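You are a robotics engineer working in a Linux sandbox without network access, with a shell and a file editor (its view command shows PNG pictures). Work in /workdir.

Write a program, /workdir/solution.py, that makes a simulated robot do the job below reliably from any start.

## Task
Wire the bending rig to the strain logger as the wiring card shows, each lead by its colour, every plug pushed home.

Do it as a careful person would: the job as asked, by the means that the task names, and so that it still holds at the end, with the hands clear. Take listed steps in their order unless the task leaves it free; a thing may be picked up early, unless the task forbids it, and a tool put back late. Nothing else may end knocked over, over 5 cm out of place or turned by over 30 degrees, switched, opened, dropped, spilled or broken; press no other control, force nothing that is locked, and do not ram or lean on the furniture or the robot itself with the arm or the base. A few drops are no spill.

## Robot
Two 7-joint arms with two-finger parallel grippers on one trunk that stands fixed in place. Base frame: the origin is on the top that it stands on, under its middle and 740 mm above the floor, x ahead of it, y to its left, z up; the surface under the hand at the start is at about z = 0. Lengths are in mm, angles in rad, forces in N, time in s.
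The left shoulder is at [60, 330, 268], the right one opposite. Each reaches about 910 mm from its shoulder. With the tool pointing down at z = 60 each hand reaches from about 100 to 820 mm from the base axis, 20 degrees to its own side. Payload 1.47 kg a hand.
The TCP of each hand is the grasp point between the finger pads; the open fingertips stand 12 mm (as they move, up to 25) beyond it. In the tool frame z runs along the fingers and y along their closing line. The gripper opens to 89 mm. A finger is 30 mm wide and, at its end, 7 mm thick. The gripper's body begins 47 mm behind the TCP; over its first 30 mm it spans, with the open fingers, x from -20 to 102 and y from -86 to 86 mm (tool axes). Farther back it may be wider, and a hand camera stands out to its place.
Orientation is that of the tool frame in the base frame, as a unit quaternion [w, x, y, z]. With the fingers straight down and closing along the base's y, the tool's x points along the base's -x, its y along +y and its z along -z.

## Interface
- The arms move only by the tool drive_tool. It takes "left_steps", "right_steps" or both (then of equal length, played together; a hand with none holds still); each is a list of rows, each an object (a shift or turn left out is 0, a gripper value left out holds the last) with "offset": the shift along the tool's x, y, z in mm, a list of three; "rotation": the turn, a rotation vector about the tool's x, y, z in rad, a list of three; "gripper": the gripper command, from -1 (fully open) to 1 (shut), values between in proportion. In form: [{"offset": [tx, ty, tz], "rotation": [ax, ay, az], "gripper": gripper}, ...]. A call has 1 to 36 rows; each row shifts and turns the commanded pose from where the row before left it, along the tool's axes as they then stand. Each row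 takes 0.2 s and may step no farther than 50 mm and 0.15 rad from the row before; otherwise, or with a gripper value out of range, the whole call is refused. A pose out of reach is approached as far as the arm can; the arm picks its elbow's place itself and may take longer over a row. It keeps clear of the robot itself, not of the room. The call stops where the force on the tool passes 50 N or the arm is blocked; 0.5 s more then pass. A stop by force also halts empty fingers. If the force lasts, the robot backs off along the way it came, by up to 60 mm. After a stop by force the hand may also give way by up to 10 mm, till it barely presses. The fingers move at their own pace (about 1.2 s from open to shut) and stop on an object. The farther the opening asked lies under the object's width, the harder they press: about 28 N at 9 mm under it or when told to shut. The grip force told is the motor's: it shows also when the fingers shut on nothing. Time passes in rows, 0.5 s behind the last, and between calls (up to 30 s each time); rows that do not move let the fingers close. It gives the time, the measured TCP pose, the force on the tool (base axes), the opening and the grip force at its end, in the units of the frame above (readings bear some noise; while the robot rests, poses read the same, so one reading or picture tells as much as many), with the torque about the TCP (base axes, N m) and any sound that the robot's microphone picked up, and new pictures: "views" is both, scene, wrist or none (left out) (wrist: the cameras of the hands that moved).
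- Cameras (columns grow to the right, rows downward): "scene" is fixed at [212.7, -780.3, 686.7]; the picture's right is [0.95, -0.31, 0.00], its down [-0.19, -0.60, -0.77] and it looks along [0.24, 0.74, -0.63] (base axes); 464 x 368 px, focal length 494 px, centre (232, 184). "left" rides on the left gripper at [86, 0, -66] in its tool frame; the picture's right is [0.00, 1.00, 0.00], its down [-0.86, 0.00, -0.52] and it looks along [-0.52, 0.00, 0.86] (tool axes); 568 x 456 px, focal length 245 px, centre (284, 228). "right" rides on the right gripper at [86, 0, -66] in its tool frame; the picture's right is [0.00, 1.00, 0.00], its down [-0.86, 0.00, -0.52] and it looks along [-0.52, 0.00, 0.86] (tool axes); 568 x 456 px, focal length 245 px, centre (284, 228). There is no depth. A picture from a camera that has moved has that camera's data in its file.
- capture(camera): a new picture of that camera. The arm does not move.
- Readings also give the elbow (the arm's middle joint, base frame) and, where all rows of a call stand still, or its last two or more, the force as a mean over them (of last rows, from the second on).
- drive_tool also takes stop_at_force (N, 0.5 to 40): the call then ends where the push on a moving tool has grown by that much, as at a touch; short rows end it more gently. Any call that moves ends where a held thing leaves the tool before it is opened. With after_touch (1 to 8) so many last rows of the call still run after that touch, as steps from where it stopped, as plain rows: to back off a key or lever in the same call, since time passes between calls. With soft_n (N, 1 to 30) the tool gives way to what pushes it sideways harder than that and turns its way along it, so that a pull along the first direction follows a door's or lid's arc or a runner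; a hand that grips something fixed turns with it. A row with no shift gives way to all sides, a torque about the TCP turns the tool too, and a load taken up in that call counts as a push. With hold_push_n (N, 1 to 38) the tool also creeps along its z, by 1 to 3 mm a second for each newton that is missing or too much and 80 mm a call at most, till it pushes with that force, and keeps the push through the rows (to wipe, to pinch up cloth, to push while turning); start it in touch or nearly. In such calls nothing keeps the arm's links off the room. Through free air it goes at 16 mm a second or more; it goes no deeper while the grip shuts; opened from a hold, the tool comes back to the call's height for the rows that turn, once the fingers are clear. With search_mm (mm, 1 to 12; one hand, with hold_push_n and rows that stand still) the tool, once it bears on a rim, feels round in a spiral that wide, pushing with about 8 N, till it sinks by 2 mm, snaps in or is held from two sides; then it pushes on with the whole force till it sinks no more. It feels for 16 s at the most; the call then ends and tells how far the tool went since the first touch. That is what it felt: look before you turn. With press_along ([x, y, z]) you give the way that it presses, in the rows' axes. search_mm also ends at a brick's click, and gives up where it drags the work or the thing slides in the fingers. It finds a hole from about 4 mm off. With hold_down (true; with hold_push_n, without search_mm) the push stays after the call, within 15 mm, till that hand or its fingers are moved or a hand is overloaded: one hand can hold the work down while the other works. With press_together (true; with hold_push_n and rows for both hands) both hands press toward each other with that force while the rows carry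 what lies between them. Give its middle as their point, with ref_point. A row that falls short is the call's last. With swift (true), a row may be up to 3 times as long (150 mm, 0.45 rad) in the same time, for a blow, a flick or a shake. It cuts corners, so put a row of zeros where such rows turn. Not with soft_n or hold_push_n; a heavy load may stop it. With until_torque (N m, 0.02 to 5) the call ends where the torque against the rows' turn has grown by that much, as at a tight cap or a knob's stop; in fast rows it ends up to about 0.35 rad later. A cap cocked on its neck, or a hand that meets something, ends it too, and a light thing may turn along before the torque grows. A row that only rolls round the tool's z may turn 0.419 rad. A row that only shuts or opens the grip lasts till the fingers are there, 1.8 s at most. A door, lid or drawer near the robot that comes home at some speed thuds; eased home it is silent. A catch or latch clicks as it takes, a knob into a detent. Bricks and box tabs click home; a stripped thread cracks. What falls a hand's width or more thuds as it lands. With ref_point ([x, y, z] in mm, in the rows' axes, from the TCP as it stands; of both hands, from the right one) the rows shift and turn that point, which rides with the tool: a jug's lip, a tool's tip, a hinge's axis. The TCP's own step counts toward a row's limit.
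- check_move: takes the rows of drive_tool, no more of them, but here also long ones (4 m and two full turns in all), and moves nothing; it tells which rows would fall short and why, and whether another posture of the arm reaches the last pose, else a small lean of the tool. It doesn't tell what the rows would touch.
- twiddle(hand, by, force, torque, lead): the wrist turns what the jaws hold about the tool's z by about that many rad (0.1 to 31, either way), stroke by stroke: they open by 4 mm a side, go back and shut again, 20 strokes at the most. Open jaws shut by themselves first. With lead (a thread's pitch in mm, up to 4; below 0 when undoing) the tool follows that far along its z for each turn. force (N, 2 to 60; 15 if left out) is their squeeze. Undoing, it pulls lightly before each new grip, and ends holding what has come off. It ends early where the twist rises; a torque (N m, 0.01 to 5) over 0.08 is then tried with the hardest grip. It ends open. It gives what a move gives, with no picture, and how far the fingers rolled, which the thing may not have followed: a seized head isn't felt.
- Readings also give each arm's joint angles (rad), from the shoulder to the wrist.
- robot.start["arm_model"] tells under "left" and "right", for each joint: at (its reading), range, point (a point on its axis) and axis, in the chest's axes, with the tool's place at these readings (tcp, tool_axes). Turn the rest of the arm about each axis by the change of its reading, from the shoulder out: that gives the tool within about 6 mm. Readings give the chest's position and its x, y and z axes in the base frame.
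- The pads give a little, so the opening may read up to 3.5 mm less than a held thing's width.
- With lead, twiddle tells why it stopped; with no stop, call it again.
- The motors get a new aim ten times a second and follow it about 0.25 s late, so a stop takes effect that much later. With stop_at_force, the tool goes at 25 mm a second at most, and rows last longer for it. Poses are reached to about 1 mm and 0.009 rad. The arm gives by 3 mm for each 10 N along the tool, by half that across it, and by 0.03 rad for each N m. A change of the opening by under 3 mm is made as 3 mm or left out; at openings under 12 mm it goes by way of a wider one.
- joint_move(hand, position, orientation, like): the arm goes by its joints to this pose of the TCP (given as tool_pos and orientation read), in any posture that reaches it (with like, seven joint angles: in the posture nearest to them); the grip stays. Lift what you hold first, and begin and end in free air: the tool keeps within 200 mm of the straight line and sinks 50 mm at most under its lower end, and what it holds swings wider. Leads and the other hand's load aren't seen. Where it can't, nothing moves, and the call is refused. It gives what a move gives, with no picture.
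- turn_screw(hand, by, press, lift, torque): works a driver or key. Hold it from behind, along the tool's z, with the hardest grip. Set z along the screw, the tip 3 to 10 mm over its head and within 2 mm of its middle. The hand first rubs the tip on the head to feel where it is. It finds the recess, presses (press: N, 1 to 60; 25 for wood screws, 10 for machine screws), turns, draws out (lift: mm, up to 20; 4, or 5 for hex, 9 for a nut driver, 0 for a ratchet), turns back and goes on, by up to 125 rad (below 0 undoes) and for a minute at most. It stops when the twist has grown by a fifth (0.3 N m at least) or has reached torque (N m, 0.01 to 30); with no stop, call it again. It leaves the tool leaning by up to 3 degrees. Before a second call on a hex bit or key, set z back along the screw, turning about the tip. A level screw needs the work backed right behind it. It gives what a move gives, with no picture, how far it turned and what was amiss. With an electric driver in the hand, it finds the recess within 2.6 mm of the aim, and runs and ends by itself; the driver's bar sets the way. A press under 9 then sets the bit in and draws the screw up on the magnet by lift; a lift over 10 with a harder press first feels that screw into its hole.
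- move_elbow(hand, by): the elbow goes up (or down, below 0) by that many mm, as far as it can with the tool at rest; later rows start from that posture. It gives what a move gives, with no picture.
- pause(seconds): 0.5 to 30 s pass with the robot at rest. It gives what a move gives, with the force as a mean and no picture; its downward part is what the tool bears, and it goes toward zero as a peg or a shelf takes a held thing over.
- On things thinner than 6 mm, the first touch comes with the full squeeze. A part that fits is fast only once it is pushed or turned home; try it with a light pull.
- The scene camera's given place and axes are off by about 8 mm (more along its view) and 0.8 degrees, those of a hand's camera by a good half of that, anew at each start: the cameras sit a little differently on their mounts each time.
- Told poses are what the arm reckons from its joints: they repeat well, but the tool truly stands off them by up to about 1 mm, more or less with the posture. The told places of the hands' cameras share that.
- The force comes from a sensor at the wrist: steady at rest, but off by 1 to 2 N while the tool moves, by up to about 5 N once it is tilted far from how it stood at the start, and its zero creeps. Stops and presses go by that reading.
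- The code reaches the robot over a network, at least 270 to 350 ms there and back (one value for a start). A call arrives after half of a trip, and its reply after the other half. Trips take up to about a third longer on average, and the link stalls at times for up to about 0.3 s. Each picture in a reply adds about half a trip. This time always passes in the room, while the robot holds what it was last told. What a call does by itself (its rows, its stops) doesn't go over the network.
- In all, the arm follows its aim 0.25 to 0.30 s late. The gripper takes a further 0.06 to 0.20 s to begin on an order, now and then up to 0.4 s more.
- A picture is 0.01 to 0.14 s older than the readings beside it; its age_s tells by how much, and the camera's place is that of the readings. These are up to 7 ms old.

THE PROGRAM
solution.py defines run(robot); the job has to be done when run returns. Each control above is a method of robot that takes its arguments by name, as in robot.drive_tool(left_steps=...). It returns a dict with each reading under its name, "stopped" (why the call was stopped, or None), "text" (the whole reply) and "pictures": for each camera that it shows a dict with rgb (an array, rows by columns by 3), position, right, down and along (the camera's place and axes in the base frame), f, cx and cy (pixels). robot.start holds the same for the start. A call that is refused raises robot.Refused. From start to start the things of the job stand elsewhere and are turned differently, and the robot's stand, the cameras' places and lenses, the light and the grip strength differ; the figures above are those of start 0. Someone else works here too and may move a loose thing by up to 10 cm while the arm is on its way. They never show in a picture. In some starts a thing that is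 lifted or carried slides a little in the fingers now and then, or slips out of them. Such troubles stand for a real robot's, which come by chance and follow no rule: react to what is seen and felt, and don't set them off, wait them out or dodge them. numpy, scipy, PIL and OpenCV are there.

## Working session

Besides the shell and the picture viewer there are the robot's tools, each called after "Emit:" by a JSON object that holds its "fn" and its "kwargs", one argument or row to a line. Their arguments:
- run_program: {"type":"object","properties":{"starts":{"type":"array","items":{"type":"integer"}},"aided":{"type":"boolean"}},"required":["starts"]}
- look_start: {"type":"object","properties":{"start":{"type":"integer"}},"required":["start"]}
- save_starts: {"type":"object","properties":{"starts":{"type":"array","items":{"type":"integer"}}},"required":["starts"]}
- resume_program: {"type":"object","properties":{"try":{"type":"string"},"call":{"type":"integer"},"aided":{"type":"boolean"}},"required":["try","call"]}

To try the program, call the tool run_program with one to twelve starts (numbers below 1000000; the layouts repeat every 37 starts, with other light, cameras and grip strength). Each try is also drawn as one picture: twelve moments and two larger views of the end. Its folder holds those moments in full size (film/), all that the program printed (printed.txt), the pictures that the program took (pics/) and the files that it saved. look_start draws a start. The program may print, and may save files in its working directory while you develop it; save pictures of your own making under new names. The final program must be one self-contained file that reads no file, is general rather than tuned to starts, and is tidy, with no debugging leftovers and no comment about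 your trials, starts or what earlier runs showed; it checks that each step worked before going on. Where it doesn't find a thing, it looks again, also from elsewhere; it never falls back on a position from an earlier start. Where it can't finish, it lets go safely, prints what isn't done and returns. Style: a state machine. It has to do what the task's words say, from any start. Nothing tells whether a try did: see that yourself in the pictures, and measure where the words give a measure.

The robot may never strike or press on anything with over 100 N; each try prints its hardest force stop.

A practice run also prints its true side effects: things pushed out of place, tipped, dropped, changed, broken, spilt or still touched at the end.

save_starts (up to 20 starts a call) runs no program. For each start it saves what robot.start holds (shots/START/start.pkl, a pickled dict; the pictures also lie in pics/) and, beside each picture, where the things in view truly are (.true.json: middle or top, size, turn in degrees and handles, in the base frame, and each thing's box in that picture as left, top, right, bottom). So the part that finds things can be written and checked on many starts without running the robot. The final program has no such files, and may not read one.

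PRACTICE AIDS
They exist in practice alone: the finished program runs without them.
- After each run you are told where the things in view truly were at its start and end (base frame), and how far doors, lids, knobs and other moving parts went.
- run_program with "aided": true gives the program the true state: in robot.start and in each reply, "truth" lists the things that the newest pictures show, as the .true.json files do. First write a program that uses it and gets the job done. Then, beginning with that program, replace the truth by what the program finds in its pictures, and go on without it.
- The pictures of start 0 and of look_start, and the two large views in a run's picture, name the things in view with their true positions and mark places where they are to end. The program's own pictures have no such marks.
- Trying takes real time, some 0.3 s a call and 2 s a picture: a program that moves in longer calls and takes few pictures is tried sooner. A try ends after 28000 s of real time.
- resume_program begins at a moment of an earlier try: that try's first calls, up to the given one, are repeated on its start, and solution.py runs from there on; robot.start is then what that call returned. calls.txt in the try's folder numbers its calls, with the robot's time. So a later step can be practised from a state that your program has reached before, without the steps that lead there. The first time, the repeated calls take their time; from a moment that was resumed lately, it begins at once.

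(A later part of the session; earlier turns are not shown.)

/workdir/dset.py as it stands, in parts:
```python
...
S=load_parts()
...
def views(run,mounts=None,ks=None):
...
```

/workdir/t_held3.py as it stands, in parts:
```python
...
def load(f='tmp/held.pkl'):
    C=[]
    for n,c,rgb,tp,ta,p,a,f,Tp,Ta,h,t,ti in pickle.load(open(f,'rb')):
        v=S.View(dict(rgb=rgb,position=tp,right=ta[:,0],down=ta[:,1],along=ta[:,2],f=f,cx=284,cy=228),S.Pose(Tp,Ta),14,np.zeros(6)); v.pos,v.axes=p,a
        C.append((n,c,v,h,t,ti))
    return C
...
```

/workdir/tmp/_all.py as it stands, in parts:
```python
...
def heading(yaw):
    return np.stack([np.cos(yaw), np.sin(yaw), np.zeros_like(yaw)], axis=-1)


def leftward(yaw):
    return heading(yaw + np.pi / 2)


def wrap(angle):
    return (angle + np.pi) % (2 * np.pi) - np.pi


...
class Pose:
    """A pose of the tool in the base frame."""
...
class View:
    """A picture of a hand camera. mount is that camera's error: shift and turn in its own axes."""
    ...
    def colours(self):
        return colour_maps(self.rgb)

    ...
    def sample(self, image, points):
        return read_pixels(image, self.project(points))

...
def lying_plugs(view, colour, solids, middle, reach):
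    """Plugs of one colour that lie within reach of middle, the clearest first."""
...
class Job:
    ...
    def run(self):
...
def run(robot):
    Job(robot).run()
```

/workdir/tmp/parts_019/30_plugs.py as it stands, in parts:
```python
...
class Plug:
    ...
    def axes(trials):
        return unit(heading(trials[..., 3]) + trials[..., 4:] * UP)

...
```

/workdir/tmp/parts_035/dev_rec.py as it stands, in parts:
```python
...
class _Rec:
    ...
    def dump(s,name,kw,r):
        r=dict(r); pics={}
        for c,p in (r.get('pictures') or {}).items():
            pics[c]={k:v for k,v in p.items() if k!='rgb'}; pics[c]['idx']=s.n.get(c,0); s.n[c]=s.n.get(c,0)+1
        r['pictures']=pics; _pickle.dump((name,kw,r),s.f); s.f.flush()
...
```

```bash
cd /workdir && cat parts/50_arms.py; df -h . | tail -1; nproc
```

```text
# ---------------------------------------------------------------- the arms

class Interrupted(Exception):
    """A move did not run as planned."""


class Slipped(Interrupted):
    """Something left the fingers: what was held, or only a cord that was caught with it."""


def grip_command(opening):
    return float(np.clip(1 - 2 * opening / FULL_OPENING, -1, 1))


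class Arms:
    """The robot's controls in terms of poses, with its latest readings."""

    MOST_ROWS = 36

    def __init__(self, robot):
        self.robot = robot
        self.readings = dict(robot.start)
        self.mounts = {hand: np.zeros(6) for hand in HANDS}
        self.heard = ""

    def call(self, control, **arguments):
        reply = getattr(self.robot, control)(**arguments)
        self.readings.update(reply)
        self.heard += str(reply.get("heard") or "")
        return reply

    def pose(self, hand):
        w, x, y, z = self.readings[hand + "_orientation"]
        return Pose(np.array(self.readings[hand + "_tool_pos"], float), Rotation.from_quat([x, y, z, w]).as_matrix())

    def force(self, hand):
        return np.array(self.readings[hand + "_ft_force"], float)

    def opening(self, hand):
        return self.readings[hand + "_finger_gap"]

    def rows(self, ways, stride, swing=0.14):
        """Rows that take each hand through its poses, all hands reaching theirs together."""
        last = {hand: self.pose(hand) for hand in ways}
        rows = {hand: [] for hand in ways}
        for goals in zip(*ways.values()):
            count = max(len(last[hand].steps_to(goal, stride, swing)) for hand, goal in zip(ways, goals))
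            for hand, goal in zip(ways, goals):
                for pose in last[hand].steps_to(goal, stride, swing, count):
                    rotation = Rotation.from_matrix(last[hand].axes.T @ pose.axes).as_rotvec()
                    rows[hand].append({"offset": last[hand].to_tool(pose.pos).tolist(), "rotation": rotation.tolist()})
                    last[hand] = pose
        return rows

    def drive(self, rows, **options):
        """Plays the rows of one hand or both; returns why they were stopped, or None."""
        for first in range(0, max(map(len, rows.values())), self.MOST_ROWS):
            steps = {hand + "_steps": each[first:first + self.MOST_ROWS] for hand, each in rows.items()}
            stopped = self.call("drive_tool", **steps, **options)["stopped"]
            if stopped:
                return stopped
        return None

    def move(self, ways, stride=35.0, openings=None, **options):
        """A move through free air."""
        rows = self.rows(ways, stride)
        for hand, opening in (openings or {}).items():
            rows[hand][0]["gripper"] = grip_command(opening)
        stopped = self.drive(rows, **options)
        if stopped and "left the tool" in stopped:
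            self.call("pause", seconds=0.5)
            raise Slipped(stopped)
        if stopped or any(np.linalg.norm(self.pose(hand).pos - way[-1].pos) > 8 for hand, way in ways.items()):
            trace('INTERRUPTED', stopped or [l for l in self.readings["text"].split('\n') if 'out of reach' in l])
            raise Interrupted(stopped or "the arm fell short")

    def feel(self, hand, goal, gently, force=4.0):
        """Moves toward goal till something is touched, the last stretch gently; True if it was."""
        start = self.pose(hand)
        gap = goal.pos - start.pos
        stretch = unit(gap) * min(gently, np.linalg.norm(gap))
        rows = self.rows({hand: [goal.shifted(-stretch)]}, 5.0)[hand]
        count = int(np.linalg.norm(stretch) / 1.5) + 1
        return bool(self.drive({hand: rows + [{"offset": (stretch @ goal.axes / count).tolist()}] * count},
                               stop_at_force=force))

    def hold_down(self, hand, force):
        """Presses on what the hand stands on, till the hand is next moved."""
        down = -UP @ self.pose(hand).axes
        self.drive({hand: [{}] * 8}, hold_push_n=force, hold_down=True, press_along=down.tolist())

    def push(self, hand, way, most, room):
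        """Pushes harder step by step, till a snap is heard, the force is at its most or the room is used up.

        The arm sags as it pushes, so each step also rises, and gives way to what is felt from the side.
        Returns the last force and how far the hand went.
        """
        start, force, slope = self.pose(hand).pos, np.zeros(3), way + 0.32 * way[0] * UP
        for _ in range(14):
            step = 2.5 * slope + np.clip(0.2 * (force - (force @ way) * way), -1, 1)
            stopped = self.drive({hand: [{"offset": (step @ self.pose(hand).axes / 2).tolist()}] * 2 + [{}]})
            force, went = self.force(hand), (self.pose(hand).pos - start) @ way
            trace('  step', went, force @ np.column_stack([way, np.cross(UP, way), UP]))
            if stopped or "snap" in self.heard or -force @ way > most or went > room:
                break
        ease = 0.45 * min(force @ way, 0) * slope
        self.drive({hand: [{"offset": (ease @ self.pose(hand).axes / 3).tolist()}] * 3})
        return -force @ way, went

    def withdraw(self, hand, goal):
        """Moves off whatever the hand was pressing on."""
        self.drive(self.rows({hand: [goal]}, 15.0))

    def reaches(self, hand, way):
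        rows = self.rows({hand: way}, 500.0, 1.5)[hand]
        return "would fall short" not in self.robot.check_move(**{hand + "_steps": rows})["text"]

    def grip(self, hand, opening):
        self.drive({hand: [{"gripper": grip_command(opening)}, {}]})
        return self.opening(hand)

    def look(self, hand):
        picture = self.call("capture", camera=hand)["pictures"][hand]
        return View(picture, self.pose(hand), self.opening(hand), self.mounts[hand])

    def raise_elbow(self, hand):
        if self.readings[hand + "_elbow"][2] < 490:
            trace('elbow', hand, self.readings[hand + "_elbow"])
            self.call("move_elbow", hand=hand, by=555 - self.readings[hand + "_elbow"][2])

    def at_stop(self, hand):
        """Whether one of the joints that turn about their link is at the end of its range."""
        return np.abs(self.readings[hand + "_joint angles"][::2]).max() > 2.95

    def twisted(self, hand):
        """Whether the shoulder or the wrist is turned the way round in which it soon meets a stop."""
        angles = self.readings[hand + "_joint angles"]
        return angles[2] > 1.3 or angles[6] > 0

    def unwind(self, hand, goal):
        """Goes from one high pose to another, into the posture that leaves shoulder and wrist room to turn."""
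        x, y, z, w = Rotation.from_matrix(goal.axes).as_quat().tolist()
        self.call("joint_move", hand=hand, position=goal.pos.tolist(), orientation=[w, x, y, z],
                  like=[0.9, -0.6, -0.3, 2.4, -0.2, 1.2, -2.2])
/dev/vda        252G  8.7G   73G  11% /
2
```

```bash
cd /workdir && cp -r parts tmp/parts_036 2>/dev/null; cat > t_y.py <<'E'
from dset import *
r='runs/037_start74013'
print(open(r+'/out.txt').read().count('\n'))
import subprocess
print(subprocess.run("grep -n 'seen yellow\|PIC close yellow' %s/out.txt | head -40"%r,shell=True,capture_output=True,text=True).stdout)
px={73:(258,194),94:(766-511,193),149:(1330-1022,194),206:(256,605-410),231:(783-511,583-410)}
for d in views(r,ks=px):
    v=d['view']; u=np.array(px[d['k']])*568/511
    ray=v.ray(u); p=v.pos+ray*(7-v.pos[2])/ray[2]
    x,y=np.round(u).astype(int)
    print(d['k'],p)
    for dy in range(-12,13,2):
        print('  ',dy,v.rgb[y+dy,x],'y %.2f o %.2f'%(v.colours['yellow'][y+dy,x],v.colours['orange'][y+dy,x]))
    print([(f.centre,f.score) for f in S.lying_plugs(v,'yellow',[],p,50)],[(f.centre,f.score) for f in S.lying_plugs(v,'orange',[],p,50)])
E
python3 t_y.py
```

```text
1179
23:[68 105] seen yellow [(301, 107, 94, 69), (335, -416, -88, 68)]
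32:[73 114] PIC close yellow left []
46:[89 149] seen yellow [(301, 107, 95, 69), (335, -417, -88, 64)]
55:[94 158] PIC close yellow left []
69:[110 192] seen yellow [(301, 107, 95, 68), (336, -416, -86, 68)]
95:[143 277] seen yellow [(303, 65, 93, 56), (335, -416, -88, 66)]
105:[149 286] PIC close yellow left []
119:[165 320] seen yellow [(301, 108, 94, 72), (335, -416, -89, 67)]
129:[170 328] PIC close yellow right [(array([ 1.4, -0.1]), 4, 81)]
147:[197 396] seen yellow [(304, 57, 91, 71), (268, -464, -90, 66)]
157:[206 408] PIC close yellow left []
171:[222 440] seen yellow [(303, 45, 91, 65), (268, -465, -90, 67)]
181:[231 452] PIC close yellow left [(array([  5. , -42.2]), -20, 45)]
197:[254 508] seen yellow [(304, 49, 91, 66), (267, -465, -95, 67)]
223:[288 590] seen yellow [(278, 54, 43, 76), (256, -438, -93, 71)]
314:[402 792] seen yellow [(284, 77, 72, 69), (254, -439, -99, 71)]
337:[430 855] seen yellow [(285, 78, 70, 74), (253, -439, -99, 72)]
359:[455 908] seen yellow [(284, 78, 72, 73), (253, -440, -99, 72)]
381:[480 962] seen yellow [(285, 78, 71, 70), (253, -440, -97, 71)]
403:[505 1016] seen yellow [(284, 75, 70, 69), (254, -437, -97, 70)]
413:[512 1028] PIC close yellow right [(array([ 0.7, -2.4]), 1, 72)]
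428:[534 1080] seen yellow [(280, 46, 89, 63), (225, -475, -102, 74)]
438:[545 1097] PIC close yellow left []
450:[557 1119] seen yellow [(280, 46, 88, 65), (225, -475, -103, 76)]
470:[583 1176] seen yellow [(255, 52, 65, 63), (219, -451, -116, 79)]
495:[611 1246] seen yellow [(255, 54, 68, 67), (218, -453, -117, 79)]
520:[642 1324] seen yellow [(252, 61, 80, 72), (219, -452, -116, 80)]
537:[659 1366] seen yellow [(252, 61, 80, 73), (219, -451, -117, 79)]
561:[688 1428] seen yellow [(252, 61, 79, 71), (218, -452, -116, 79)]
578:[705 1469] seen yellow [(251, 63, 79, 76), (219, -451, -116, 80)]
597:[727 1522] seen yellow [(254, 47, 96, 69), (220, -467, -123, 69)]
656:[793 1644] seen yellow [(250, 33, 80, 63), (219, -466, -117, 75)]
680:[822 1714] seen yellow [(246, 27, 75, 51), (216, -465, -116, 80)]
688:[828 1728] PIC close yellow left [(array([-0.7,  2.1]), 1, 59), (array([-13.7, -41.5]), 20, 44)]
702:[847 1771] seen yellow [(245, -122, -59, 52), (217, -467, -118, 79)]
710:[856 1785] PIC close yellow right [(array([-12.5,   8.7]), -178, 47)]
724:[875 1829] seen yellow [(228, -98, -84, 50), (215, -466, -118, 80)]
732:[881 1841] PIC close yellow left []
744:[893 1862] seen yellow [(235, 44, 76, 49), (215, -467, -117, 80)]
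752:[899 1873] PIC close yellow left []

73 [300.  109.4   7. ]
   -12 [214. 197. 175.] y 0.00 o 0.03
   -10 [198. 171. 132.] y 0.18 o 0.00
   -8 [234. 203. 112.] y 0.35 o 0.00
   -6 [253. 238. 147.] y 0.27 o 0.00
   -4 [251. 244. 185.] y 0.00 o 0.14
   -2 [247. 238. 206.] y 0.00 o 0.00
   0 [252. 245. 224.] y 0.00 o 0.00
   2 [253. 247. 221.] y 0.00 o 0.00
   4 [252. 246. 203.] y 0.00 o 0.00
   6 [252. 245. 176.] y 0.00 o 0.18
   8 [245. 230. 153.] y 0.22 o 0.00
   10 [230. 209. 172.] y 0.10 o 0.00
   12 [224. 204. 184.] y 0.00 o 0.03
[] []
94 [299.4 109.2   7. ]
   -12 [242. 220. 199.] y 0.00 o 0.00
   -10 [221. 192. 158.] y 0.00 o 0.13
   -8 [243. 209. 119.] y 0.34 o 0.00
   -6 [255. 253. 139.] y 0.33 o 0.00
   -4 [255. 255. 187.] y 0.17 o 0.17
   -2 [254. 255. 227.] y 0.00 o 0.00
   0 [254. 255. 248.] y 0.00 o 0.00
   2 [255. 255. 251.] y 0.00 o 0.00
   4 [255. 255. 232.] y 0.00 o 0.00
   6 [255. 255. 200.] y 0.00 o 0.00
   8 [252. 250. 165.] y 0.00 o 0.22
   10 [254. 238. 189.] y 0.00 o 0.11
   12 [254. 233. 210.] y 0.00 o 0.02
[] []
149 [299.5 110.6   7. ]
   -12 [227. 205. 187.] y 0.00 o 0.00
   -10 [206. 182. 140.] y 0.16 o 0.00
   -8 [245. 219. 126.] y 0.32 o 0.00
   -6 [255. 254. 148.] y 0.30 o 0.00
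   -4 [254. 255. 183.] y 0.18 o 0.18
   -2 [255. 255. 213.] y 0.00 o 0.00
   0 [252. 253. 223.] y 0.00 o 0.00
   2 [253. 254. 227.] y 0.00 o 0.00
   4 [255. 255. 216.] y 0.00 o 0.00
   6 [255. 255. 185.] y 0.17 o 0.17
   8 [254. 240. 152.] y 0.25 o 0.00
   10 [250. 227. 181.] y 0.00 o 0.12
   12 [241. 222. 199.] y 0.00 o 0.02
[] []
206 [303.7  57.9   7. ]
   -12 [216. 195. 174.] y 0.00 o 0.04
   -10 [204. 179. 124.] y 0.23 o 0.00
   -8 [249. 226. 121.] y 0.35 o 0.00
   -6 [255. 246. 153.] y 0.27 o 0.00
   -4 [255. 253. 188.] y 0.15 o 0.15
   -2 [255. 254. 217.] y 0.00 o 0.00
   0 [255. 250. 225.] y 0.00 o 0.00
   2 [255. 252. 222.] y 0.00 o 0.00
   4 [255. 251. 195.] y 0.12 o 0.12
   6 [255. 247. 160.] y 0.24 o 0.00
   8 [242. 217. 146.] y 0.23 o 0.00
   10 [232. 208. 181.] y 0.00 o 0.07
   12 [228. 210. 190.] y 0.00 o 0.00
[] []
231 [303.3  58.5   7. ]
   -12 [171. 150. 131.] y 0.00 o 0.08
   -10 [129.  99.  53.] y 0.37 o 0.00
   -8 [219. 171.  67.] y 0.52 o 0.00
   -6 [252. 219.  83.] y 0.51 o 0.00
   -4 [255. 251. 128.] y 0.37 o 0.00
   -2 [255. 255. 178.] y 0.20 o 0.20
   0 [255. 255. 217.] y 0.00 o 0.00
   2 [255. 255. 240.] y 0.00 o 0.00
   4 [255. 254. 242.] y 0.00 o 0.00
   6 [255. 255. 236.] y 0.00 o 0.00
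   8 [255. 255. 196.] y 0.13 o 0.13
   10 [220. 196. 118.] y 0.29 o 0.00
   12 [128. 104.  73.] y 0.24 o 0.00
[(array([305.3,  15.7,   7. ]), np.float64(0.3612236887340744)), (array([302.9,  68.4,   7. ]), np.float64(0.14733330396159242))] []/workdir/t_y.py:5: SyntaxWarning: invalid escape sequence '\|'
  print(subprocess.run("grep -n 'seen yellow\|PIC close yellow' %s/out.txt | head -40"%r,shell=True,capture_output=True,text=True).stdout)
```

```bash
cd /workdir && for r in runs/03[2-7]_*; do [ -f $r/out.txt ] && grep -H 'PIC close' $r/out.txt; done > tmp/close.txt; wc -l tmp/close.txt; python3 - <<'E'
import re,collections,numpy as np
C=collections.defaultdict(list)
for l in open('/workdir/tmp/close.txt'):
    m=re.match(r'runs/(\S+)/out.txt:\[(\d+) \d+\] PIC close (\w+) (\w+) (.*)',l)
    array=np.array
    L=eval(m[5]); s=L[0][2] if L else 0
    C[m[3]].append(s)
    if s<62: print(m[1],m[2],m[3],m[4],m[5])
for c in C: print(c,len(C[c]),np.percentile(C[c],[1,5,25,50]))
E
python3 - <<'E'
import pickle,numpy as np
P=pickle.load(open('/workdir/tmp/sun.pkl','rb'))
for c in ('orange','yellow'):
    X=np.array([x for x in P[c] if x[0]>248 and x[2]>0.6*x[1]]); print(c,len(P[c]),len(X)); print(X[np.argsort(X[:,1])].round().astype(int).tolist())
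E
```

```text
1102 tmp/close.txt
032_start38 812 orange right [(array([ -4.3, -15.4]), 2, 46)]
032_start45 170 white left [(array([ 7.9, 23. ]), 1, 61)]
032_start45 220 white left []
032_start45 895 white left []
032_start47 441 white right [(array([-0.2, -0.1]), 1, 57), (array([59.2, 26.9]), -155, 45)]
033_start45 181 orange left []
033_start45 401 white left []
033_start45 510 white left []
033_start45 710 white right [(array([ 7.5, -2.6]), 151, 59), (array([ 43.5, -44.8]), -168, 50)]
034_start3706 84 white right [(array([ 22.6, -11. ]), 159, 45)]
034_start3706 917 white right [(array([-0.1, -1.1]), 1, 58)]
037_start74013 73 yellow left []
037_start74013 94 yellow left []
037_start74013 149 yellow left []
037_start74013 206 yellow left []
037_start74013 231 yellow left [(array([  5. , -42.2]), -20, 45)]
037_start74013 545 yellow left []
037_start74013 828 yellow left [(array([-0.7,  2.1]), 1, 59), (array([-13.7, -41.5]), 20, 44)]
037_start74013 856 yellow right [(array([-12.5,   8.7]), -178, 47)]
037_start74013 881 yellow left []
037_start74013 899 yellow left []
037_start74013 1043 yellow right []
037_start74013 1372 yellow right []
037_start74013 1389 yellow right [(array([ 6.5, 23.9]), -159, 58)]
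yellow 217 [ 0.  55.8 84.  86. ]
green 195 [69.  74.7 78.  80. ]
white 208 [ 0. 64. 73. 79.]
orange 153 [61.6 80.  85.  86. ]
blue 164 [72.63 77.15 82.   83.  ]
red 165 [76.56 80.2  83.   85.  ]
orange 71 49
[[250, 164, 103], [252, 170, 112], [248, 170, 112], [251, 173, 116], [250, 196, 137], [252, 198, 146], [254, 208, 155], [255, 213, 166], [253, 213, 167], [255, 224, 171], [255, 235, 182], [255, 239, 183], [255, 245, 212], [255, 246, 195], [255, 248, 196], [255, 249, 193], [255, 249, 195], [255, 249, 194], [255, 249, 196], [254, 249, 199], [255, 249, 196], [255, 249, 196], [255, 250, 197], [254, 251, 210], [255, 251, 197], [255, 252, 217], [255, 252, 201], [255, 252, 202], [255, 253, 201], [255, 253, 200], [255, 253, 198], [255, 253, 214], [255, 253, 214], [255, 253, 223], [255, 253, 206], [255, 254, 206], [255, 254, 211], [255, 254, 207], [255, 254, 202], [255, 254, 209], [255, 254, 224], [255, 254, 222], [255, 255, 219], [255, 255, 219], [255, 255, 208], [255, 255, 219], [255, 255, 222], [255, 255, 212], [255, 255, 229]]
yellow 44 7
[[249, 240, 158], [254, 254, 166], [255, 255, 195], [255, 255, 207], [255, 255, 178], [255, 255, 206], [255, 255, 198]]
```

```bash
cd /workdir && for r in runs/03[2-7]_*; do [ -f $r/out.txt ] && grep -H -A1 '] down .* cord ' $r/out.txt | grep -v '^--' | sed 's/runs\///; s/\/out.txt//' | cut -c1-170; done | awk '/down/{printf "%s",$0; getline; n=split($0,a," "); printf "  -> %s %s\n",a[3],a[4]}' | sed 's/cost \([0-9]*\.[0-9]\)[0-9]*/c \1/; s/touched //' | head -120
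```

```text
032_start38:[338 706] down blue right cord c 2.1 True off [ 1.3 -0.3  0.4] [-0.1 -0.1  0.5]  -> gap 2.8
032_start38:[360 754] down blue right cord c 2.1 True off [-0.   0.6  0.3] [0.2 0.2 0.3]  -> gap 3.2
032_start38:[452 976] down green right cord c 2.5 True off [0.4 0.  0.4] [ 0.2 -0.2  0. ]  -> gap 3.2
032_start38:[481 1039] down green left cord c 2.3 True off [ 0.9 -0.6 -0.5] [ 0.  -0.5  0.6]  -> gap 2.8
032_start38:[503 1086] down green left cord c 2.1 True off [ 0.9 -0.2 -0.3] [ 0.2 -0.4  0.5]  -> gap 3.2
032_start38:[524 1130] down green left cord c 2.6 True off [ 0.3 -0.3 -0.5] [ 0.1 -0.6  0.7]  -> gap 2.8
032_start38:[546 1184] down green left cord c 2.2 True off [-0.3 -0.1 -0.2] [ 0.1 -0.6  0.7]  -> gap 2.8
032_start38:[895 1974] down orange right cord c 2.3 True off [1.3 0.7 0.6] [ 0.2 -0.3 -0.7]  -> gap 3.6
032_start38:[916 2020] down orange right cord c 2.1 True off [-0.6 -0.1  0.3] [-0.5  0.1 -0.1]  -> gap 3.2
032_start38:[991 2175] down yellow left cord c 2.1 True off [ 0.6 -0.1 -0.5] [ 0.2 -0.2  0.8]  -> gap 2.8
032_start38:[1011 2221] down yellow left cord c 2.1 True off [-0.7 -0.1 -0.1] [ 0.  -0.2  0.5]  -> gap 2.8
032_start40:[113 198] down green left cord c 4.1 True off [ 0.4 -0.5  3.2] [-0.4  0.5  1.8]  -> STATE SURVEY
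032_start40:[229 421] down green right cord c 2.7 True off [ 0.3 -0.4  0.3] [ 0.  -0.1  0.5]  -> gap 3.6
032_start40:[265 495] down green left cord c 2.8 True off [ 0.5 -0.2  2.1] [-0.5  0.7  1.2]  -> STATE SURVEY
032_start40:[550 1258] down red right cord c 2.5 True off [0.6 0.1 0.5] [-0.3 -0.4  0.7]  -> gap 2.7
032_start40:[661 1465] down blue right cord c 2.8 True off [ 0.7  0.6 -0.5] [-0.3 -0.5  0.8]  -> gap 2.7
032_start40:[694 1537] down white left cord c 2.6 True off [ 0.6 -0.2 -0.2] [-0.4  1.4  1.8]  -> gap 3.1
032_start40:[723 1595] down blue left cord c 2.6 False off [ 0.3  0.1 67.4] [-0.5  1.5  1.3]  -> STATE SURVEY
032_start44:[219 434] down green right cord c 3.0 True off [ 0.8 -0.2  3.1] [-0.4 -0.4  0.1]  -> STATE SURVEY
032_start44:[235 468] down green right cord c 2.9 True off [-0.5  0.3  0.9] [-0.3 -0.2 -0.1]  -> gap 3.2
032_start44:[412 799] down orange right cord c 2.2 True off [ 1.1 -0.1  0.1] [-0.6  0.3  0.8]  -> gap 3.2
032_start44:[458 903] down orange left cord c 2.5 True off [0.2 0.5 0.1] [-0.4  0.3  0.5]  -> gap 2.8
032_start44:[478 950] down orange left cord c 2.2 True off [ 0.9 -0.7 -0.1] [-0.1  0.3  0.3]  -> gap 2.8
032_start45:[74 111] down white right cord c 2.2 True off [-0.2  0.1  0. ] [0.2 0.2 0.5]  -> gap 3.4
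032_start45:[110 179] down white left cord c 3.2 True off [ 0.2 -0.2 -0.3] [-0.2  0.2  0.6]  -> gap 3.4
032_start45:[195 363] down white left cord c 2.2 True off [ 0.4 -0.2 -0.3] [-0.3  0.   0.2]  -> gap 2.7
032_start45:[300 638] down green left cord c 2.1 True off [ 0.8 -0.1 -0.2] [-0.7  0.4  0.6]  -> gap 3.0
032_start45:[378 840] down blue left cord c 2.8 True off [ 0.  -0.4 -0.1] [-0.2  0.   0.3]  -> gap 2.7
032_start45:[677 1424] down red left cord c 2.1 True off [ 0.4 -0.3 -0.1] [-0.8  0.4  0.1]  -> gap 2.7
032_start45:[947 1999] down white right cord c 3.0 True off [-0.9  0.5  0.2] [-0.3  0.4  0.8]  -> gap 13.7
032_start47:[278 493] down white left cord c 2.7 True off [ 0.3 -0.4 -0.2] [ 0.3 -0.8  0.5]  -> gap 3.6
032_start47:[304 559] down white left cord c 2.1 True off [-0.4  0.6 -0.2] [ 0.1 -0.2  0.5]  -> gap 2.6
032_start47:[332 620] down white left cord c 2.2 True off [-1.3 -0.3 -0.1] [ 0.  -0.3  0.8]  -> gap 3.3
032_start47:[356 670] down white left cord c 2.1 True off [1.2 0.  0. ] [ 0.4 -0.1  0.1]  -> gap 2.6
032_start47:[419 788] down white right cord c 2.1 True off [-0.5  0.7 -0.1] [ 0.3 -0.6  0. ]  -> gap 2.6
032_start47:[507 955] down green right cord c 2.3 True off [0.2 0.5 3. ] [ 0.8 -0.3  1.1]  -> STATE SURVEY
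032_start49:[64 96] down blue left cord c 2.8 True off [-0.4 -0.3 -0.2] [ 0.4 -0.1  0.3]  -> gap 3.5
032_start49:[86 149] down blue left cord c 2.1 True off [ 0.5  0.2 -0.1] [0.  0.2 0.5]  -> gap 3.2
032_start49:[489 1106] down red right cord c 2.2 True off [ 0.9 -0.2  0.1] [0.4 0.5 1.2]  -> gap 3.2
032_start49:[519 1172] down red right cord c 2.1 True off [-0.2  0.1 -0.1] [0.6 0.  1.3]  -> gap 2.7
032_start49:[547 1230] down red right cord c 2.1 True off [-0.6 -0.1  0. ] [0.8 0.1 1.1]  -> gap 3.2
032_start49:[648 1469] down green left cord c 2.3 True off [ 0.2  0.7 -0.1] [ 0.1 -0.1  0.7]  -> gap 3.5
032_start49:[669 1519] down red left cord c 2.3 True off [ 0.1 -0.5 -0.1] [ 0.  -0.1  0.4]  -> gap 2.7
032_start49:[690 1570] down red left cord c 2.1 True off [0.2 0.4 0. ] [ 0.3 -0.4  0.9]  -> gap 2.7
032_start49:[776 1748] down red left cord c 2.1 True off [ 1.2 -1.3  0. ] [0.2 0.1 0. ]  -> gap 2.4
032_start49:[1108 2368] down red left cord c 2.6 True off [-0.2 -0.1  0.4] [0.  0.1 0.1]  -> gap 2.7
032_start50:[238 476] down blue left cord c 2.2 True off [ 0.4 -0.4  0.2] [ 0.6 -0.6  0.9]  -> gap 2.8
032_start50:[263 537] down blue left cord c 3.4 True off [ 0.7  0.2 -0.1] [ 0.2 -0.2  1.2]  -> gap 2.8
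032_start50:[596 1188] down green left cord c 3.2 True off [ 0.6  0.1 -0.1] [0.2 0.1 1.6]  -> gap 2.8
032_start50:[620 1244] down green left cord c 2.1 True off [ 0.8 -0.6  0. ] [ 0.5 -0.1  1.4]  -> gap 2.8
032_start50:[776 1557] down blue left cord c 3.2 True off [ 0.7 -0.2  0.1] [0.4 0.5 1.3]  -> gap 3.1
032_start50:[868 1789] down blue right cord c 2.2 True off [0.4 0.6 0.1] [-0.3 -0.8  1.4]  -> gap 2.8
032_start52:[819 1688] down blue right cord c 2.2 True off [0.2 0.8 0.1] [-0.5  0.2  0.1]  -> gap 3.1
032_start555006:[65 95] down white right cord c 2.7 True off [ 0.5 -0.   0.9] [-0.5  0.2  0.6]  -> gap 3.1
032_start555006:[115 205] down white right cord c 2.1 True off [ 0.8 -0.3  0.6] [-0.6 -0.1  0.7]  -> gap 2.9
032_start555006:[285 517] down yellow right cord c 2.3 True off [1.  0.2 0.6] [-0.5 -0.1  1. ]  -> gap 3.1
032_start74025:[154 301] down yellow right cord c 2.1 True off [0.6 0.4 0.2] [-0.2 -0.2  0.2]  -> gap 3.2
033_start42:[288 546] down white left cord c 2.1 True off [ 0.5 -0.4 -0.1] [ 0.2  0.2 -0.1]  -> gap 3.2
033_start42:[306 597] down yellow left cord c 2.7 True off [-0.   0.6 -0.1] [0.6 0.1 0.3]  -> gap 2.9
033_start42:[324 649] down yellow left cord c 2.8 True off [ 0.2  0.5 -0.2] [ 0.3 -0.3  0.3]  -> gap 1.9
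033_start42:[386 781] down blue right cord c 2.6 True off [0.3 0.8 0.1] [ 0.  -0.5 -0.1]  -> gap 2.9
033_start42:[416 854] down blue right cord c 2.1 True off [0.8 0.4 0.3] [ 0.  -0.6 -0.2]  -> gap 3.2
033_start42:[532 1086] down green left cord c 2.2 True off [ 0.  -0.2 -0.1] [0.4 0.5 0.1]  -> gap 3.2
033_start45:[75 110] down white right cord c 2.4 True off [ 0.2 -0.2 -0.1] [-0.1  0.3  0.5]  -> gap 3.4
033_start53:[515 946] down orange right cord c 2.4 True off [ 0.3 -1.6  0. ] [-0.1 -0.2  0.5]  -> gap 3.2
033_start56:[584 1131] down red left cord c 2.2 True off [ 0.6 -0.2  0. ] [ 0.2 -0.2  0.3]  -> gap 3.1
033_start60:[65 95] down blue left cord c 2.3 True off [-0.6  0.4  0. ] [ 0.2 -0.1  0.4]  -> gap 3.6
033_start87:[213 411] down blue right cord c 3.2 True off [0.7 0.4 3.2] [-1.  -0.4  1.9]  -> STATE SURVEY
033_start87:[231 450] down blue right cord c 4.3 True off [ 0.7 -0.3  3.8] [-1.6 -0.7  1.4]  -> STATE SURVEY
034_start3700:[321 617] down green right cord c 2.9 True off [ 0.4 -0.5  0.4] [-0.1  0.   0.6]  -> gap 3.5
034_start3703:[113 200] down green left cord c 3.6 True off [-0.3  0.4  0.2] [0.2 0.3 0.5]  -> gap 3.5
034_start3703:[137 257] down yellow left cord c 2.4 True off [0.8 0.2 0.2] [ 0.   0.1 -0.3]  -> gap 3.5
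034_start3706:[382 789] down blue left cord c 2.7 True off [0.5 0.6 0.3] [ 0.5 -0.5  1.1]  -> gap 3.1
034_start3706:[417 879] down blue left cord c 2.2 True off [-0.3 -0.2  0.2] [-0.2 -0.4  0.9]  -> gap 2.8
034_start3706:[1104 2320] down white left cord c 2.1 True off [ 1.6 -0.8 32.4] [-0.7  1.   3.1]  -> STATE SURVEY
034_start3706:[1117 2350] down white left cord c 3.1 True off [ 1.  -0.  13.9] [0.4 0.5 2.7]  -> STATE SURVEY
034_start3706:[1130 2381] down white left cord c 4.1 True off [ 1.5  0.3 32.8] [-0.7  0.7  3.2]  -> STATE SURVEY
034_start3706:[1143 2412] down white left cord c 5.9 True off [ 0.6 -0.4 11.4] [0.6 0.7 2.6]  -> STATE SURVEY
034_start3706:[1156 2441] down white left cord c 6.1 True off [ 0.8  0.4 34.3] [-0.3  1.3  3. ]  -> STATE SURVEY
034_start3706:[1169 2470] down white left cord c 8.1 True off [ 1.3 -0.4 31. ] [0.1 1.2 3. ]  -> STATE SURVEY
034_start3706:[1182 2504] down white left cord c 8.3 True off [ 0.7 -0.3  5. ] [-0.2  1.2  2.6]  -> STATE SURVEY
034_start3709:[90 145] down green left cord c 2.1 True off [0.4 0.  0.3] [0.  0.1 0.3]  -> gap 3.3
034_start3722:[66 93] down blue left cord c 2.2 True off [ 0.2 -0.7  0. ] [-0.2  0.   1.3]  -> gap 3.2
034_start3722:[290 532] down green left cord c 2.1 True off [0.  0.5 0. ] [-1.1 -1.   1. ]  -> gap 3.2
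034_start54:[233 417] down blue left cord c 2.1 True off [-0.1 -1.2  0.3] [ 0.  -0.3  0.3]  -> gap 3.1
035_start3707:[111 212] down white right cord c 3.4 True off [ 0.4 -0.8 -0.2] [-0.6 -0.2  1. ]  -> gap 2.7
035_start3708:[137 249] down white right cord c 2.2 True off [ 0.3  0.6 -0.1] [-0.5 -0.1  0.6]  -> gap 3.2
035_start3720:[252 561] down white right cord c 2.3 True off [ 0.  -0.2  0.1] [-0.3  0.3  0. ]  -> gap 2.8
037_start139772:[65 92] down blue left cord c 2.3 True off [ 0.1 -0.7  0.1] [-0.2 -0.5  0.3]  -> gap 3.7
037_start205504:[98 180] down white right cord c 2.5 True off [-0.4 -0.5  0.6] [ 0.1 -0.3  0. ]  -> gap 3.2
037_start205504:[122 239] down white right cord c 2.1 True off [-0.2 -0.2  0.6] [ 0.1 -0.8  0.1]  -> gap 2.7
037_start271282:[130 256] down green left cord c 2.4 True off [-0.8  0.2  3.4] [0.3 0.2 1. ]  -> STATE SURVEY
037_start271282:[152 309] down green left cord c 2.9 True off [ 0.5 -0.4  2.3] [0.  0.4 0.9]  -> STATE SURVEY
037_start271282:[206 424] down green left cord c 3.2 True off [ 0.2 -0.2  3.9] [0.  0.3 1.4]  -> STATE SURVEY
037_start271282:[231 478] down green left cord c 4.2 True off [0.4 0.3 0.3] [-0.1  0.2  0.3]  -> gap 3.2
037_start337023:[64 93] down green right cord c 2.8 True off [0.7 0.6 0.8] [-0.2 -0.2  0.6]  -> gap 3.2
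037_start337023:[270 523] down white left cord c 2.7 True off [-0.1 -0.6  0.3] [-0.4  0.5  0.8]  -> gap 3.2
037_start337023:[291 579] down white left cord c 2.8 True off [ 0.3 -0.1  0.2] [-0.1  0.4  0.3]  -> gap 3.2
037_start337023:[311 627] down white right cord c 2.6 True off [-0.1 -0.1  0.4] [ 0.3 -0.3 -0.4]  -> gap 3.2
037_start337023:[333 679] down white right cord c 2.4 True off [0.6 0.  0.7] [ 0.4 -0.5  0.1]  -> gap 3.2
037_start34:[506 949] down red right cord c 2.3 True off [-0.3  0.4  0.1] [-0.3  0.1  0.6]  -> gap 2.8
037_start402776:[72 110] down red left cord c 2.6 True off [-0.5  0.8  3.5] [-0.5 -0.4  1.6]  -> STATE SURVEY
037_start534262:[131 250] down yellow left cord c 2.9 True off [0.2 0.1 0. ] [0.2 0.1 0.6]  -> gap 3.3
037_start534262:[526 1025] down red left cord c 2.2 False off [ 0.3 -0.9 70.4] [ 0.1  0.  -0.7]  -> STATE SURVEY
037_start665775:[507 942] down red right cord c 2.3 True off [0.3 0.5 0.1] [-0.3 -0.1  0.2]  -> gap 2.9
037_start74013:[264 528] down yellow right cord c 2.6 True off [ 0.6 -0.8 -0.5] [0.  1.8 0.3]  -> gap 3.2
037_start74013:[440 876] down yellow left cord c 2.1 True off [-0.1 -0.4  3. ] [0.  0.3 1.2]  -> STATE SURVEY
037_start74013:[465 929] down yellow left cord c 2.4 True off [0.3 0.5 3.7] [0.2 0.8 1. ]  -> STATE SURVEY
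037_start74013:[490 984] down yellow left cord c 2.4 True off [-0.9 -0.6  3.6] [0.7 0.5 0.6]  -> STATE SURVEY
037_start74013:[569 1143] down yellow left cord c 2.3 True off [0.8 0.7 0.1] [0.4 0.4 0.3]  -> gap 3.2
037_start74013:[650 1345] down yellow left cord c 2.4 True off [ 1.  -0.3  3.6] [0.3 0.5 0.7]  -> STATE SURVEY
037_start74013:[696 1448] down yellow left cord c 2.7 True off [ 0.  -0.3  3.9] [0.2 0.4 0.3]  -> STATE SURVEY
037_start74013:[713 1490] down yellow left cord c 3.7 True off [ 1.4  0.7 -0.1] [0.  0.2 1.2]  -> gap 3.2
```

```bash
cd /workdir && cat > t_close.py <<'E'
# scores of the lying-plug finder on saved close looks and on the surveys of the sunny starts
import os; os.environ['OMP_NUM_THREADS']=os.environ['OPENBLAS_NUM_THREADS']='1'
from dset import *
import collections
from multiprocessing import Pool
def cases():
    out=[]
    for r in sorted(glob.glob('runs/03[2-7]_*')):
        if not os.path.exists(r+'/out.txt'): continue
        seen={}; want={}
        for l in open(r+'/out.txt'):
            m=re.match(r'\[(\d+) \d+\] seen (\w+) (.*)',l)
            if m: seen[m[2]]=eval(m[3])
            m=re.match(r'\[(\d+) \d+\] INSERTED (\w+)',l)
            if m: seen.pop(m[2],None)
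            m=re.match(r'\[(\d+) \d+\] PIC close (\w+) (\w+)',l)
            if m: want[int(m[1])]=(m[2],dict(seen))
        for d in views(r,ks=set(want)):
            v=d['view']; c0,sn=want[d['k']]
            for c,ps in sn.items():
                for p in ps:
                    if not p or p[3]<63: continue
                    P=np.r_[p[:2],7.]; pts=P+np.outer([-45,-20,0,15,30],S.heading(np.radians(p[2])))
                    if np.linalg.norm((P-v.tool.pos)[:2])>110 or v.sample(v.unhidden,pts[1:4]).min()<.99: continue
                    top=v.sample(v.rgb,pts[2]+np.outer([-16,-12,-3,0,3,12,16],S.leftward(np.radians(p[2]))))
                    sunny=(top.max(-1)>243).sum()>=2
                    if sunny or c==c0 and d['k']%4==0:
                        out.append(dict(r=r[5:],k=d['k'],c=c,P=P,yaw=p[2],sunny=sunny,pic=dict(rgb=v.rgb.astype(np.uint8),position=v.pos,right=v.axes[:,0],down=v.axes[:,1],along=v.axes[:,2],f=v.focal,cx=v.centre[0]+.5,cy=v.centre[1]+.5),tool=(v.tool.pos,v.tool.axes),opening=v.opening))
    return out
def view(o): return S.View(o['pic'],S.Pose(*o['tool']),o['opening'],np.zeros(6))
def one(o):
    cv2.setNumThreads(1); v=view(o); res={}
    for c in {o['c'],*(('yellow','orange','white') if o['sunny'] else ())}:
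        F=[f for f in S.lying_plugs(v,c,[],o['P'],50)]
        near=[f for f in F if np.linalg.norm(f.centre-o['P'])<18]
        res[c]=(near[0].score,*(near[0].centre-o['P'])[:2],S.wrap(near[0].yaw-np.radians(o['yaw']))*57.3) if near else (0,0,0,0)
    return res
if __name__=='__main__':
    if not os.path.exists('tmp/closeset.pkl'): pickle.dump(cases(),open('tmp/closeset.pkl','wb'))
    O=pickle.load(open('tmp/closeset.pkl','rb'))
    R=Pool(2).map(one,O,8); pickle.dump(R,open('tmp/close_%s.pkl'%sys.argv[1],'wb'))
    for sunny in (0,1):
        for c in S.COLOURS:
            T=[r[c][0] for o,r in zip(O,R) if o['c']==c and o['sunny']==sunny]
            X=sorted([round(float(r[c][0]),2) for o,r in zip(O,R) if o['c']!=c and c in r and o['sunny']==sunny])[::-1][:5]
            if T: print('sunny' if sunny else 'shade',c,len(T),['%.2f'%x for x in np.percentile(T,[0,5,25,50])],'below .45:',sum(t<.45 for t in T),'as other',X)
E
time python3 t_close.py old
```

```text
shade red 36 ['0.82', '0.82', '0.84', '0.85'] below .45: 0 as other []
shade orange 38 ['0.78', '0.82', '0.85', '0.86'] below .45: 0 as other []
shade yellow 47 ['0.74', '0.82', '0.85', '0.86'] below .45: 0 as other []
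shade green 50 ['0.69', '0.74', '0.78', '0.80'] below .45: 0 as other []
shade blue 43 ['0.73', '0.77', '0.82', '0.83'] below .45: 0 as other []
shade white 48 ['0.66', '0.69', '0.75', '0.80'] below .45: 0 as other []
sunny red 11 ['0.69', '0.71', '0.76', '0.82'] below .45: 0 as other []
sunny orange 12 ['0.71', '0.72', '0.77', '0.83'] below .45: 0 as other [0.0, 0.0, 0.0, 0.0, 0.0]
sunny yellow 26 ['0.00', '0.00', '0.76', '0.82'] below .45: 5 as other [0.0, 0.0, 0.0, 0.0, 0.0]
sunny green 11 ['0.70', '0.72', '0.76', '0.79'] below .45: 0 as other []
sunny blue 10 ['0.73', '0.73', '0.79', '0.80'] below .45: 0 as other []
sunny white 31 ['0.00', '0.42', '0.69', '0.78'] below .45: 2 as other [0.47, 0.43, 0.43, 0.4, 0.37]
real	1m1.163s
user	1m33.231s
sys	0m5.559s
```

Emit:
{"fn": "save_starts", "kwargs": {
  "starts": [7413,7450,7487,7524,7561,7598,7635,7672,7709,7746,7408,7445,7482,7519,7556,7422,7459,7496,7533,7570]
}}

```text
shots/7413: start.pkl, pics/000_scene.true.json, pics/000_right.true.json, pics/000_left.true.json
shots/7450: start.pkl, pics/000_scene.true.json, pics/000_right.true.json, pics/000_left.true.json
shots/7487: start.pkl, pics/000_scene.true.json, pics/000_right.true.json, pics/000_left.true.json
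shots/7524: start.pkl, pics/000_scene.true.json, pics/000_right.true.json, pics/000_left.true.json
shots/7561: start.pkl, pics/000_scene.true.json, pics/000_right.true.json, pics/000_left.true.json
shots/7598: start.pkl, pics/000_scene.true.json, pics/000_right.true.json, pics/000_left.true.json
shots/7635: start.pkl, pics/000_scene.true.json, pics/000_right.true.json, pics/000_left.true.json
shots/7672: start.pkl, pics/000_scene.true.json, pics/000_right.true.json, pics/000_left.true.json
shots/7709: start.pkl, pics/000_scene.true.json, pics/000_right.true.json, pics/000_left.true.json
shots/7746: start.pkl, pics/000_scene.true.json, pics/000_right.true.json, pics/000_left.true.json
shots/7408: start.pkl, pics/000_scene.true.json, pics/000_right.true.json, pics/000_left.true.json
shots/7445: start.pkl, pics/000_scene.true.json, pics/000_right.true.json, pics/000_left.true.json
shots/7482: start.pkl, pics/000_scene.true.json, pics/000_right.true.json, pics/000_left.true.json
shots/7519: start.pkl, pics/000_scene.true.json, pics/000_right.true.json, pics/000_left.true.json
shots/7556: start.pkl, pics/000_scene.true.json, pics/000_right.true.json, pics/000_left.true.json
shots/7422: start.pkl, pics/000_scene.true.json, pics/000_right.true.json, pics/000_left.true.json
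shots/7459: start.pkl, pics/000_scene.true.json, pics/000_right.true.json, pics/000_left.true.json
shots/7496: start.pkl, pics/000_scene.true.json, pics/000_right.true.json, pics/000_left.true.json
shots/7533: start.pkl, pics/000_scene.true.json, pics/000_right.true.json, pics/000_left.true.json
shots/7570: start.pkl, pics/000_scene.true.json, pics/000_right.true.json, pics/000_left.true.json
```

```bash
cd /workdir && python3 - <<'E'
import json
t=json.load(open('shots/7413/pics/000_scene.true.json'))
print(json.dumps(t)[:1500])
E
cat > sunny.py <<'E'
# how much the plugs and sockets of saved starts lie in the sun
import pickle,json,glob,sys,numpy as np,cv2
rows=[]
for d in sorted(glob.glob('shots/*'),key=lambda s:int(s[6:])):
    n=int(d[6:])
    if n<int(sys.argv[1]): continue
    st=pickle.load(open(d+'/start.pkl','rb')); f=[]
    for c in ('scene','left','right'):
        p=st['pictures'][c]; A=np.column_stack([p[k] for k in('right','down','along')])
        x,y=np.meshgrid(np.arange(120,400,5.),np.arange(-450,450,5.)); q=(np.dstack([x,y,0*x])-p['position'])@A
        u=(q[...,:2]/np.maximum(q[...,2:],1)*p['f']+[p['cx'],p['cy']]).astype(np.float32)
        g=cv2.remap(np.asarray(p['rgb']).astype(np.float32).mean(2),u,None,cv2.INTER_LINEAR); g=g[g>0]
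        f+=[(g>225).mean(),np.median(g)]
    rows.append((n,n%37,*f))
for r in sorted(rows,key=lambda r:-(r[2]+r[4]+r[6]))[:int(sys.argv[2])]: print('%d L%d  scene %.2f %3.0f  left %.2f %3.0f  right %.2f %3.0f'%r)
E
python3 sunny.py 7000 20
```

```text
{"time_s": 0.0, "things": [{"name": "green lead", "centre": [237.0, -133.0, 3.0], "corners": [[232.0, -373.0, 7.0], [232.0, -373.0, 7.0], [242.0, 107.0, 7.0], [242.0, 107.0, 7.0]], "top_z": 8.0, "box": [186, 156, 323, 267]}, {"name": "green plug", "centre": [243.0, 132.0, 7.0], "size": [14.0, 14.0, 54.0], "yaw": -1.0, "tilt": 90, "foot_top_z": [0.0, 14.0], "box": [169, 266, 187, 281]}, {"name": "green plug", "centre": [232.0, -398.0, 7.0], "size": [14.0, 14.0, 54.0], "yaw": -2.0, "tilt": 90, "foot_top_z": [0.0, 14.0], "box": [322, 146, 336, 157]}, {"name": "red lead", "centre": [148.0, 38.0, 5.0], "corners": [[105.0, -194.0, 7.0], [216.0, 268.0, 7.0], [216.0, 268.0, 7.0], [105.0, -194.0, 7.0]], "top_z": 10.0, "box": [140, 231, 311, 321]}, {"name": "red plug", "centre": [224.0, 292.0, 7.0], "size": [14.0, 14.0, 54.0], "yaw": -17.0, "tilt": 90, "foot_top_z": [-2.0, 15.0], "box": [119, 319, 141, 330]}, {"name": "red plug", "centre": [107.0, -219.0, 7.0], "size": [14.0, 14.0, 54.0], "yaw": -177.0, "tilt": 90, "foot_top_z": [-2.0, 15.0], "box": [309, 217, 324, 232]}, {"name": "yellow lead", "centre": [318.0, -154.0, 3.0], "corners": [[336.0, -393.0, 7.0], [336.0, -393.0, 7.0], [302.0, 86.0, 7.0], [302.0, 86.0, 7.0]], "top_z": 8.0, "box": [178, 128, 302, 244]}, {"name": "yellow plug", "centre": [301.0, 111.0, 7.0], "size": [14.0, 14.0, 54.0], "yaw": -176.0, "tilt": 90, "foot_top_z": [0.0, 14.0], "box": [162, 243, 179, 259]}, {"name": "yellow plug", "centre": [337.0, -418.0, 7.0], "
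7445 L8  scene 0.00  95  left 0.18 169  right 0.00  99
7422 L22  scene 0.02 112  left 0.04 144  right 0.12 128
7524 L13  scene 0.15 102  left 0.02 127  right 0.00 104
7408 L8  scene 0.06  90  left 0.00 113  right 0.00 114
7519 L8  scene 0.00  77  left 0.03 103  right 0.00  69
7487 L13  scene 0.00  90  left 0.01 120  right 0.00 112
7459 L22  scene 0.00 107  left 0.00 126  right 0.00 112
7635 L13  scene 0.00  80  left 0.00  83  right 0.00  72
7672 L13  scene 0.00 101  left 0.00 121  right 0.00  96
7570 L22  scene 0.00  89  left 0.00 134  right 0.00 106
7561 L13  scene 0.00  86  left 0.00  95  right 0.00  88
7533 L22  scene 0.00  89  left 0.00 129  right 0.00 118
7709 L13  scene 0.00  82  left 0.00 104  right 0.00 116
7556 L8  scene 0.00 110  left 0.00 116  right 0.00 107
7598 L13  scene 0.00  99  left 0.00 101  right 0.00  96
7746 L13  scene 0.00  94  left 0.00 106  right 0.00  83
7413 L13  scene 0.00  83  left 0.00 103  right 0.00  87
7450 L13  scene 0.00  89  left 0.00 101  right 0.00  83
7482 L8  scene 0.00  97  left 0.00 117  right 0.00 106
7496 L22  scene 0.00  92  left 0.00 126  right 0.00  89
```

Emit:
{"fn": "save_starts", "kwargs": {
  "starts": [8000,8001,8002,8003,8004,8005,8006,8007,8008,8009,8010,8011,8012,8013,8014,8015,8016,8017,8018,8019]
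}}

```text
shots/8000: start.pkl, pics/000_scene.true.json, pics/000_right.true.json, pics/000_left.true.json
shots/8001: start.pkl, pics/000_scene.true.json, pics/000_right.true.json, pics/000_left.true.json
shots/8002: start.pkl, pics/000_scene.true.json, pics/000_right.true.json, pics/000_left.true.json
shots/8003: start.pkl, pics/000_scene.true.json, pics/000_right.true.json, pics/000_left.true.json
shots/8004: start.pkl, pics/000_scene.true.json, pics/000_right.true.json, pics/000_left.true.json
shots/8005: start.pkl, pics/000_scene.true.json, pics/000_right.true.json, pics/000_left.true.json
shots/8006: start.pkl, pics/000_scene.true.json, pics/000_right.true.json, pics/000_left.true.json
shots/8007: start.pkl, pics/000_scene.true.json, pics/000_right.true.json, pics/000_left.true.json
shots/8008: start.pkl, pics/000_scene.true.json, pics/000_right.true.json, pics/000_left.true.json
shots/8009: start.pkl, pics/000_scene.true.json, pics/000_right.true.json, pics/000_left.true.json
shots/8010: start.pkl, pics/000_scene.true.json, pics/000_right.true.json, pics/000_left.true.json
shots/8011: start.pkl, pics/000_scene.true.json, pics/000_right.true.json, pics/000_left.true.json
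shots/8012: start.pkl, pics/000_scene.true.json, pics/000_right.true.json, pics/000_left.true.json
shots/8013: start.pkl, pics/000_scene.true.json, pics/000_right.true.json, pics/000_left.true.json
shots/8014: start.pkl, pics/000_scene.true.json, pics/000_right.true.json, pics/000_left.true.json
shots/8015: start.pkl, pics/000_scene.true.json, pics/000_right.true.json, pics/000_left.true.json
shots/8016: start.pkl, pics/000_scene.true.json, pics/000_right.true.json, pics/000_left.true.json
shots/8017: start.pkl, pics/000_scene.true.json, pics/000_right.true.json, pics/000_left.true.json
shots/8018: start.pkl, pics/000_scene.true.json, pics/000_right.true.json, pics/000_left.true.json
shots/8019: start.pkl, pics/000_scene.true.json, pics/000_right.true.json, pics/000_left.true.json
```

Emit:
{"fn": "save_starts", "kwargs": {
  "starts": [8020,8021,8022,8023,8024,8025,8026,8027,8028,8029,8030,8031,8032,8033,8034,8035,8036,8037,8038,8039]
}}

```text
shots/8020: start.pkl, pics/000_scene.true.json, pics/000_right.true.json, pics/000_left.true.json
shots/8021: start.pkl, pics/000_scene.true.json, pics/000_right.true.json, pics/000_left.true.json
shots/8022: start.pkl, pics/000_scene.true.json, pics/000_right.true.json, pics/000_left.true.json
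shots/8023: start.pkl, pics/000_scene.true.json, pics/000_right.true.json, pics/000_left.true.json
shots/8024: start.pkl, pics/000_scene.true.json, pics/000_right.true.json, pics/000_left.true.json
shots/8025: start.pkl, pics/000_scene.true.json, pics/000_right.true.json, pics/000_left.true.json
shots/8026: start.pkl, pics/000_scene.true.json, pics/000_right.true.json, pics/000_left.true.json
shots/8027: start.pkl, pics/000_scene.true.json, pics/000_right.true.json, pics/000_left.true.json
shots/8028: start.pkl, pics/000_scene.true.json, pics/000_right.true.json, pics/000_left.true.json
shots/8029: start.pkl, pics/000_scene.true.json, pics/000_right.true.json, pics/000_left.true.json
shots/8030: start.pkl, pics/000_scene.true.json, pics/000_right.true.json, pics/000_left.true.json
shots/8031: start.pkl, pics/000_scene.true.json, pics/000_right.true.json, pics/000_left.true.json
shots/8032: start.pkl, pics/000_scene.true.json, pics/000_right.true.json, pics/000_left.true.json
shots/8033: start.pkl, pics/000_scene.true.json, pics/000_right.true.json, pics/000_left.true.json
shots/8034: start.pkl, pics/000_scene.true.json, pics/000_right.true.json, pics/000_left.true.json
shots/8035: start.pkl, pics/000_scene.true.json, pics/000_right.true.json, pics/000_left.true.json
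shots/8036: start.pkl, pics/000_scene.true.json, pics/000_right.true.json, pics/000_left.true.json
shots/8037: start.pkl, pics/000_scene.true.json, pics/000_right.true.json, pics/000_left.true.json
shots/8038: start.pkl, pics/000_scene.true.json, pics/000_right.true.json, pics/000_left.true.json
shots/8039: start.pkl, pics/000_scene.true.json, pics/000_right.true.json, pics/000_left.true.json
```

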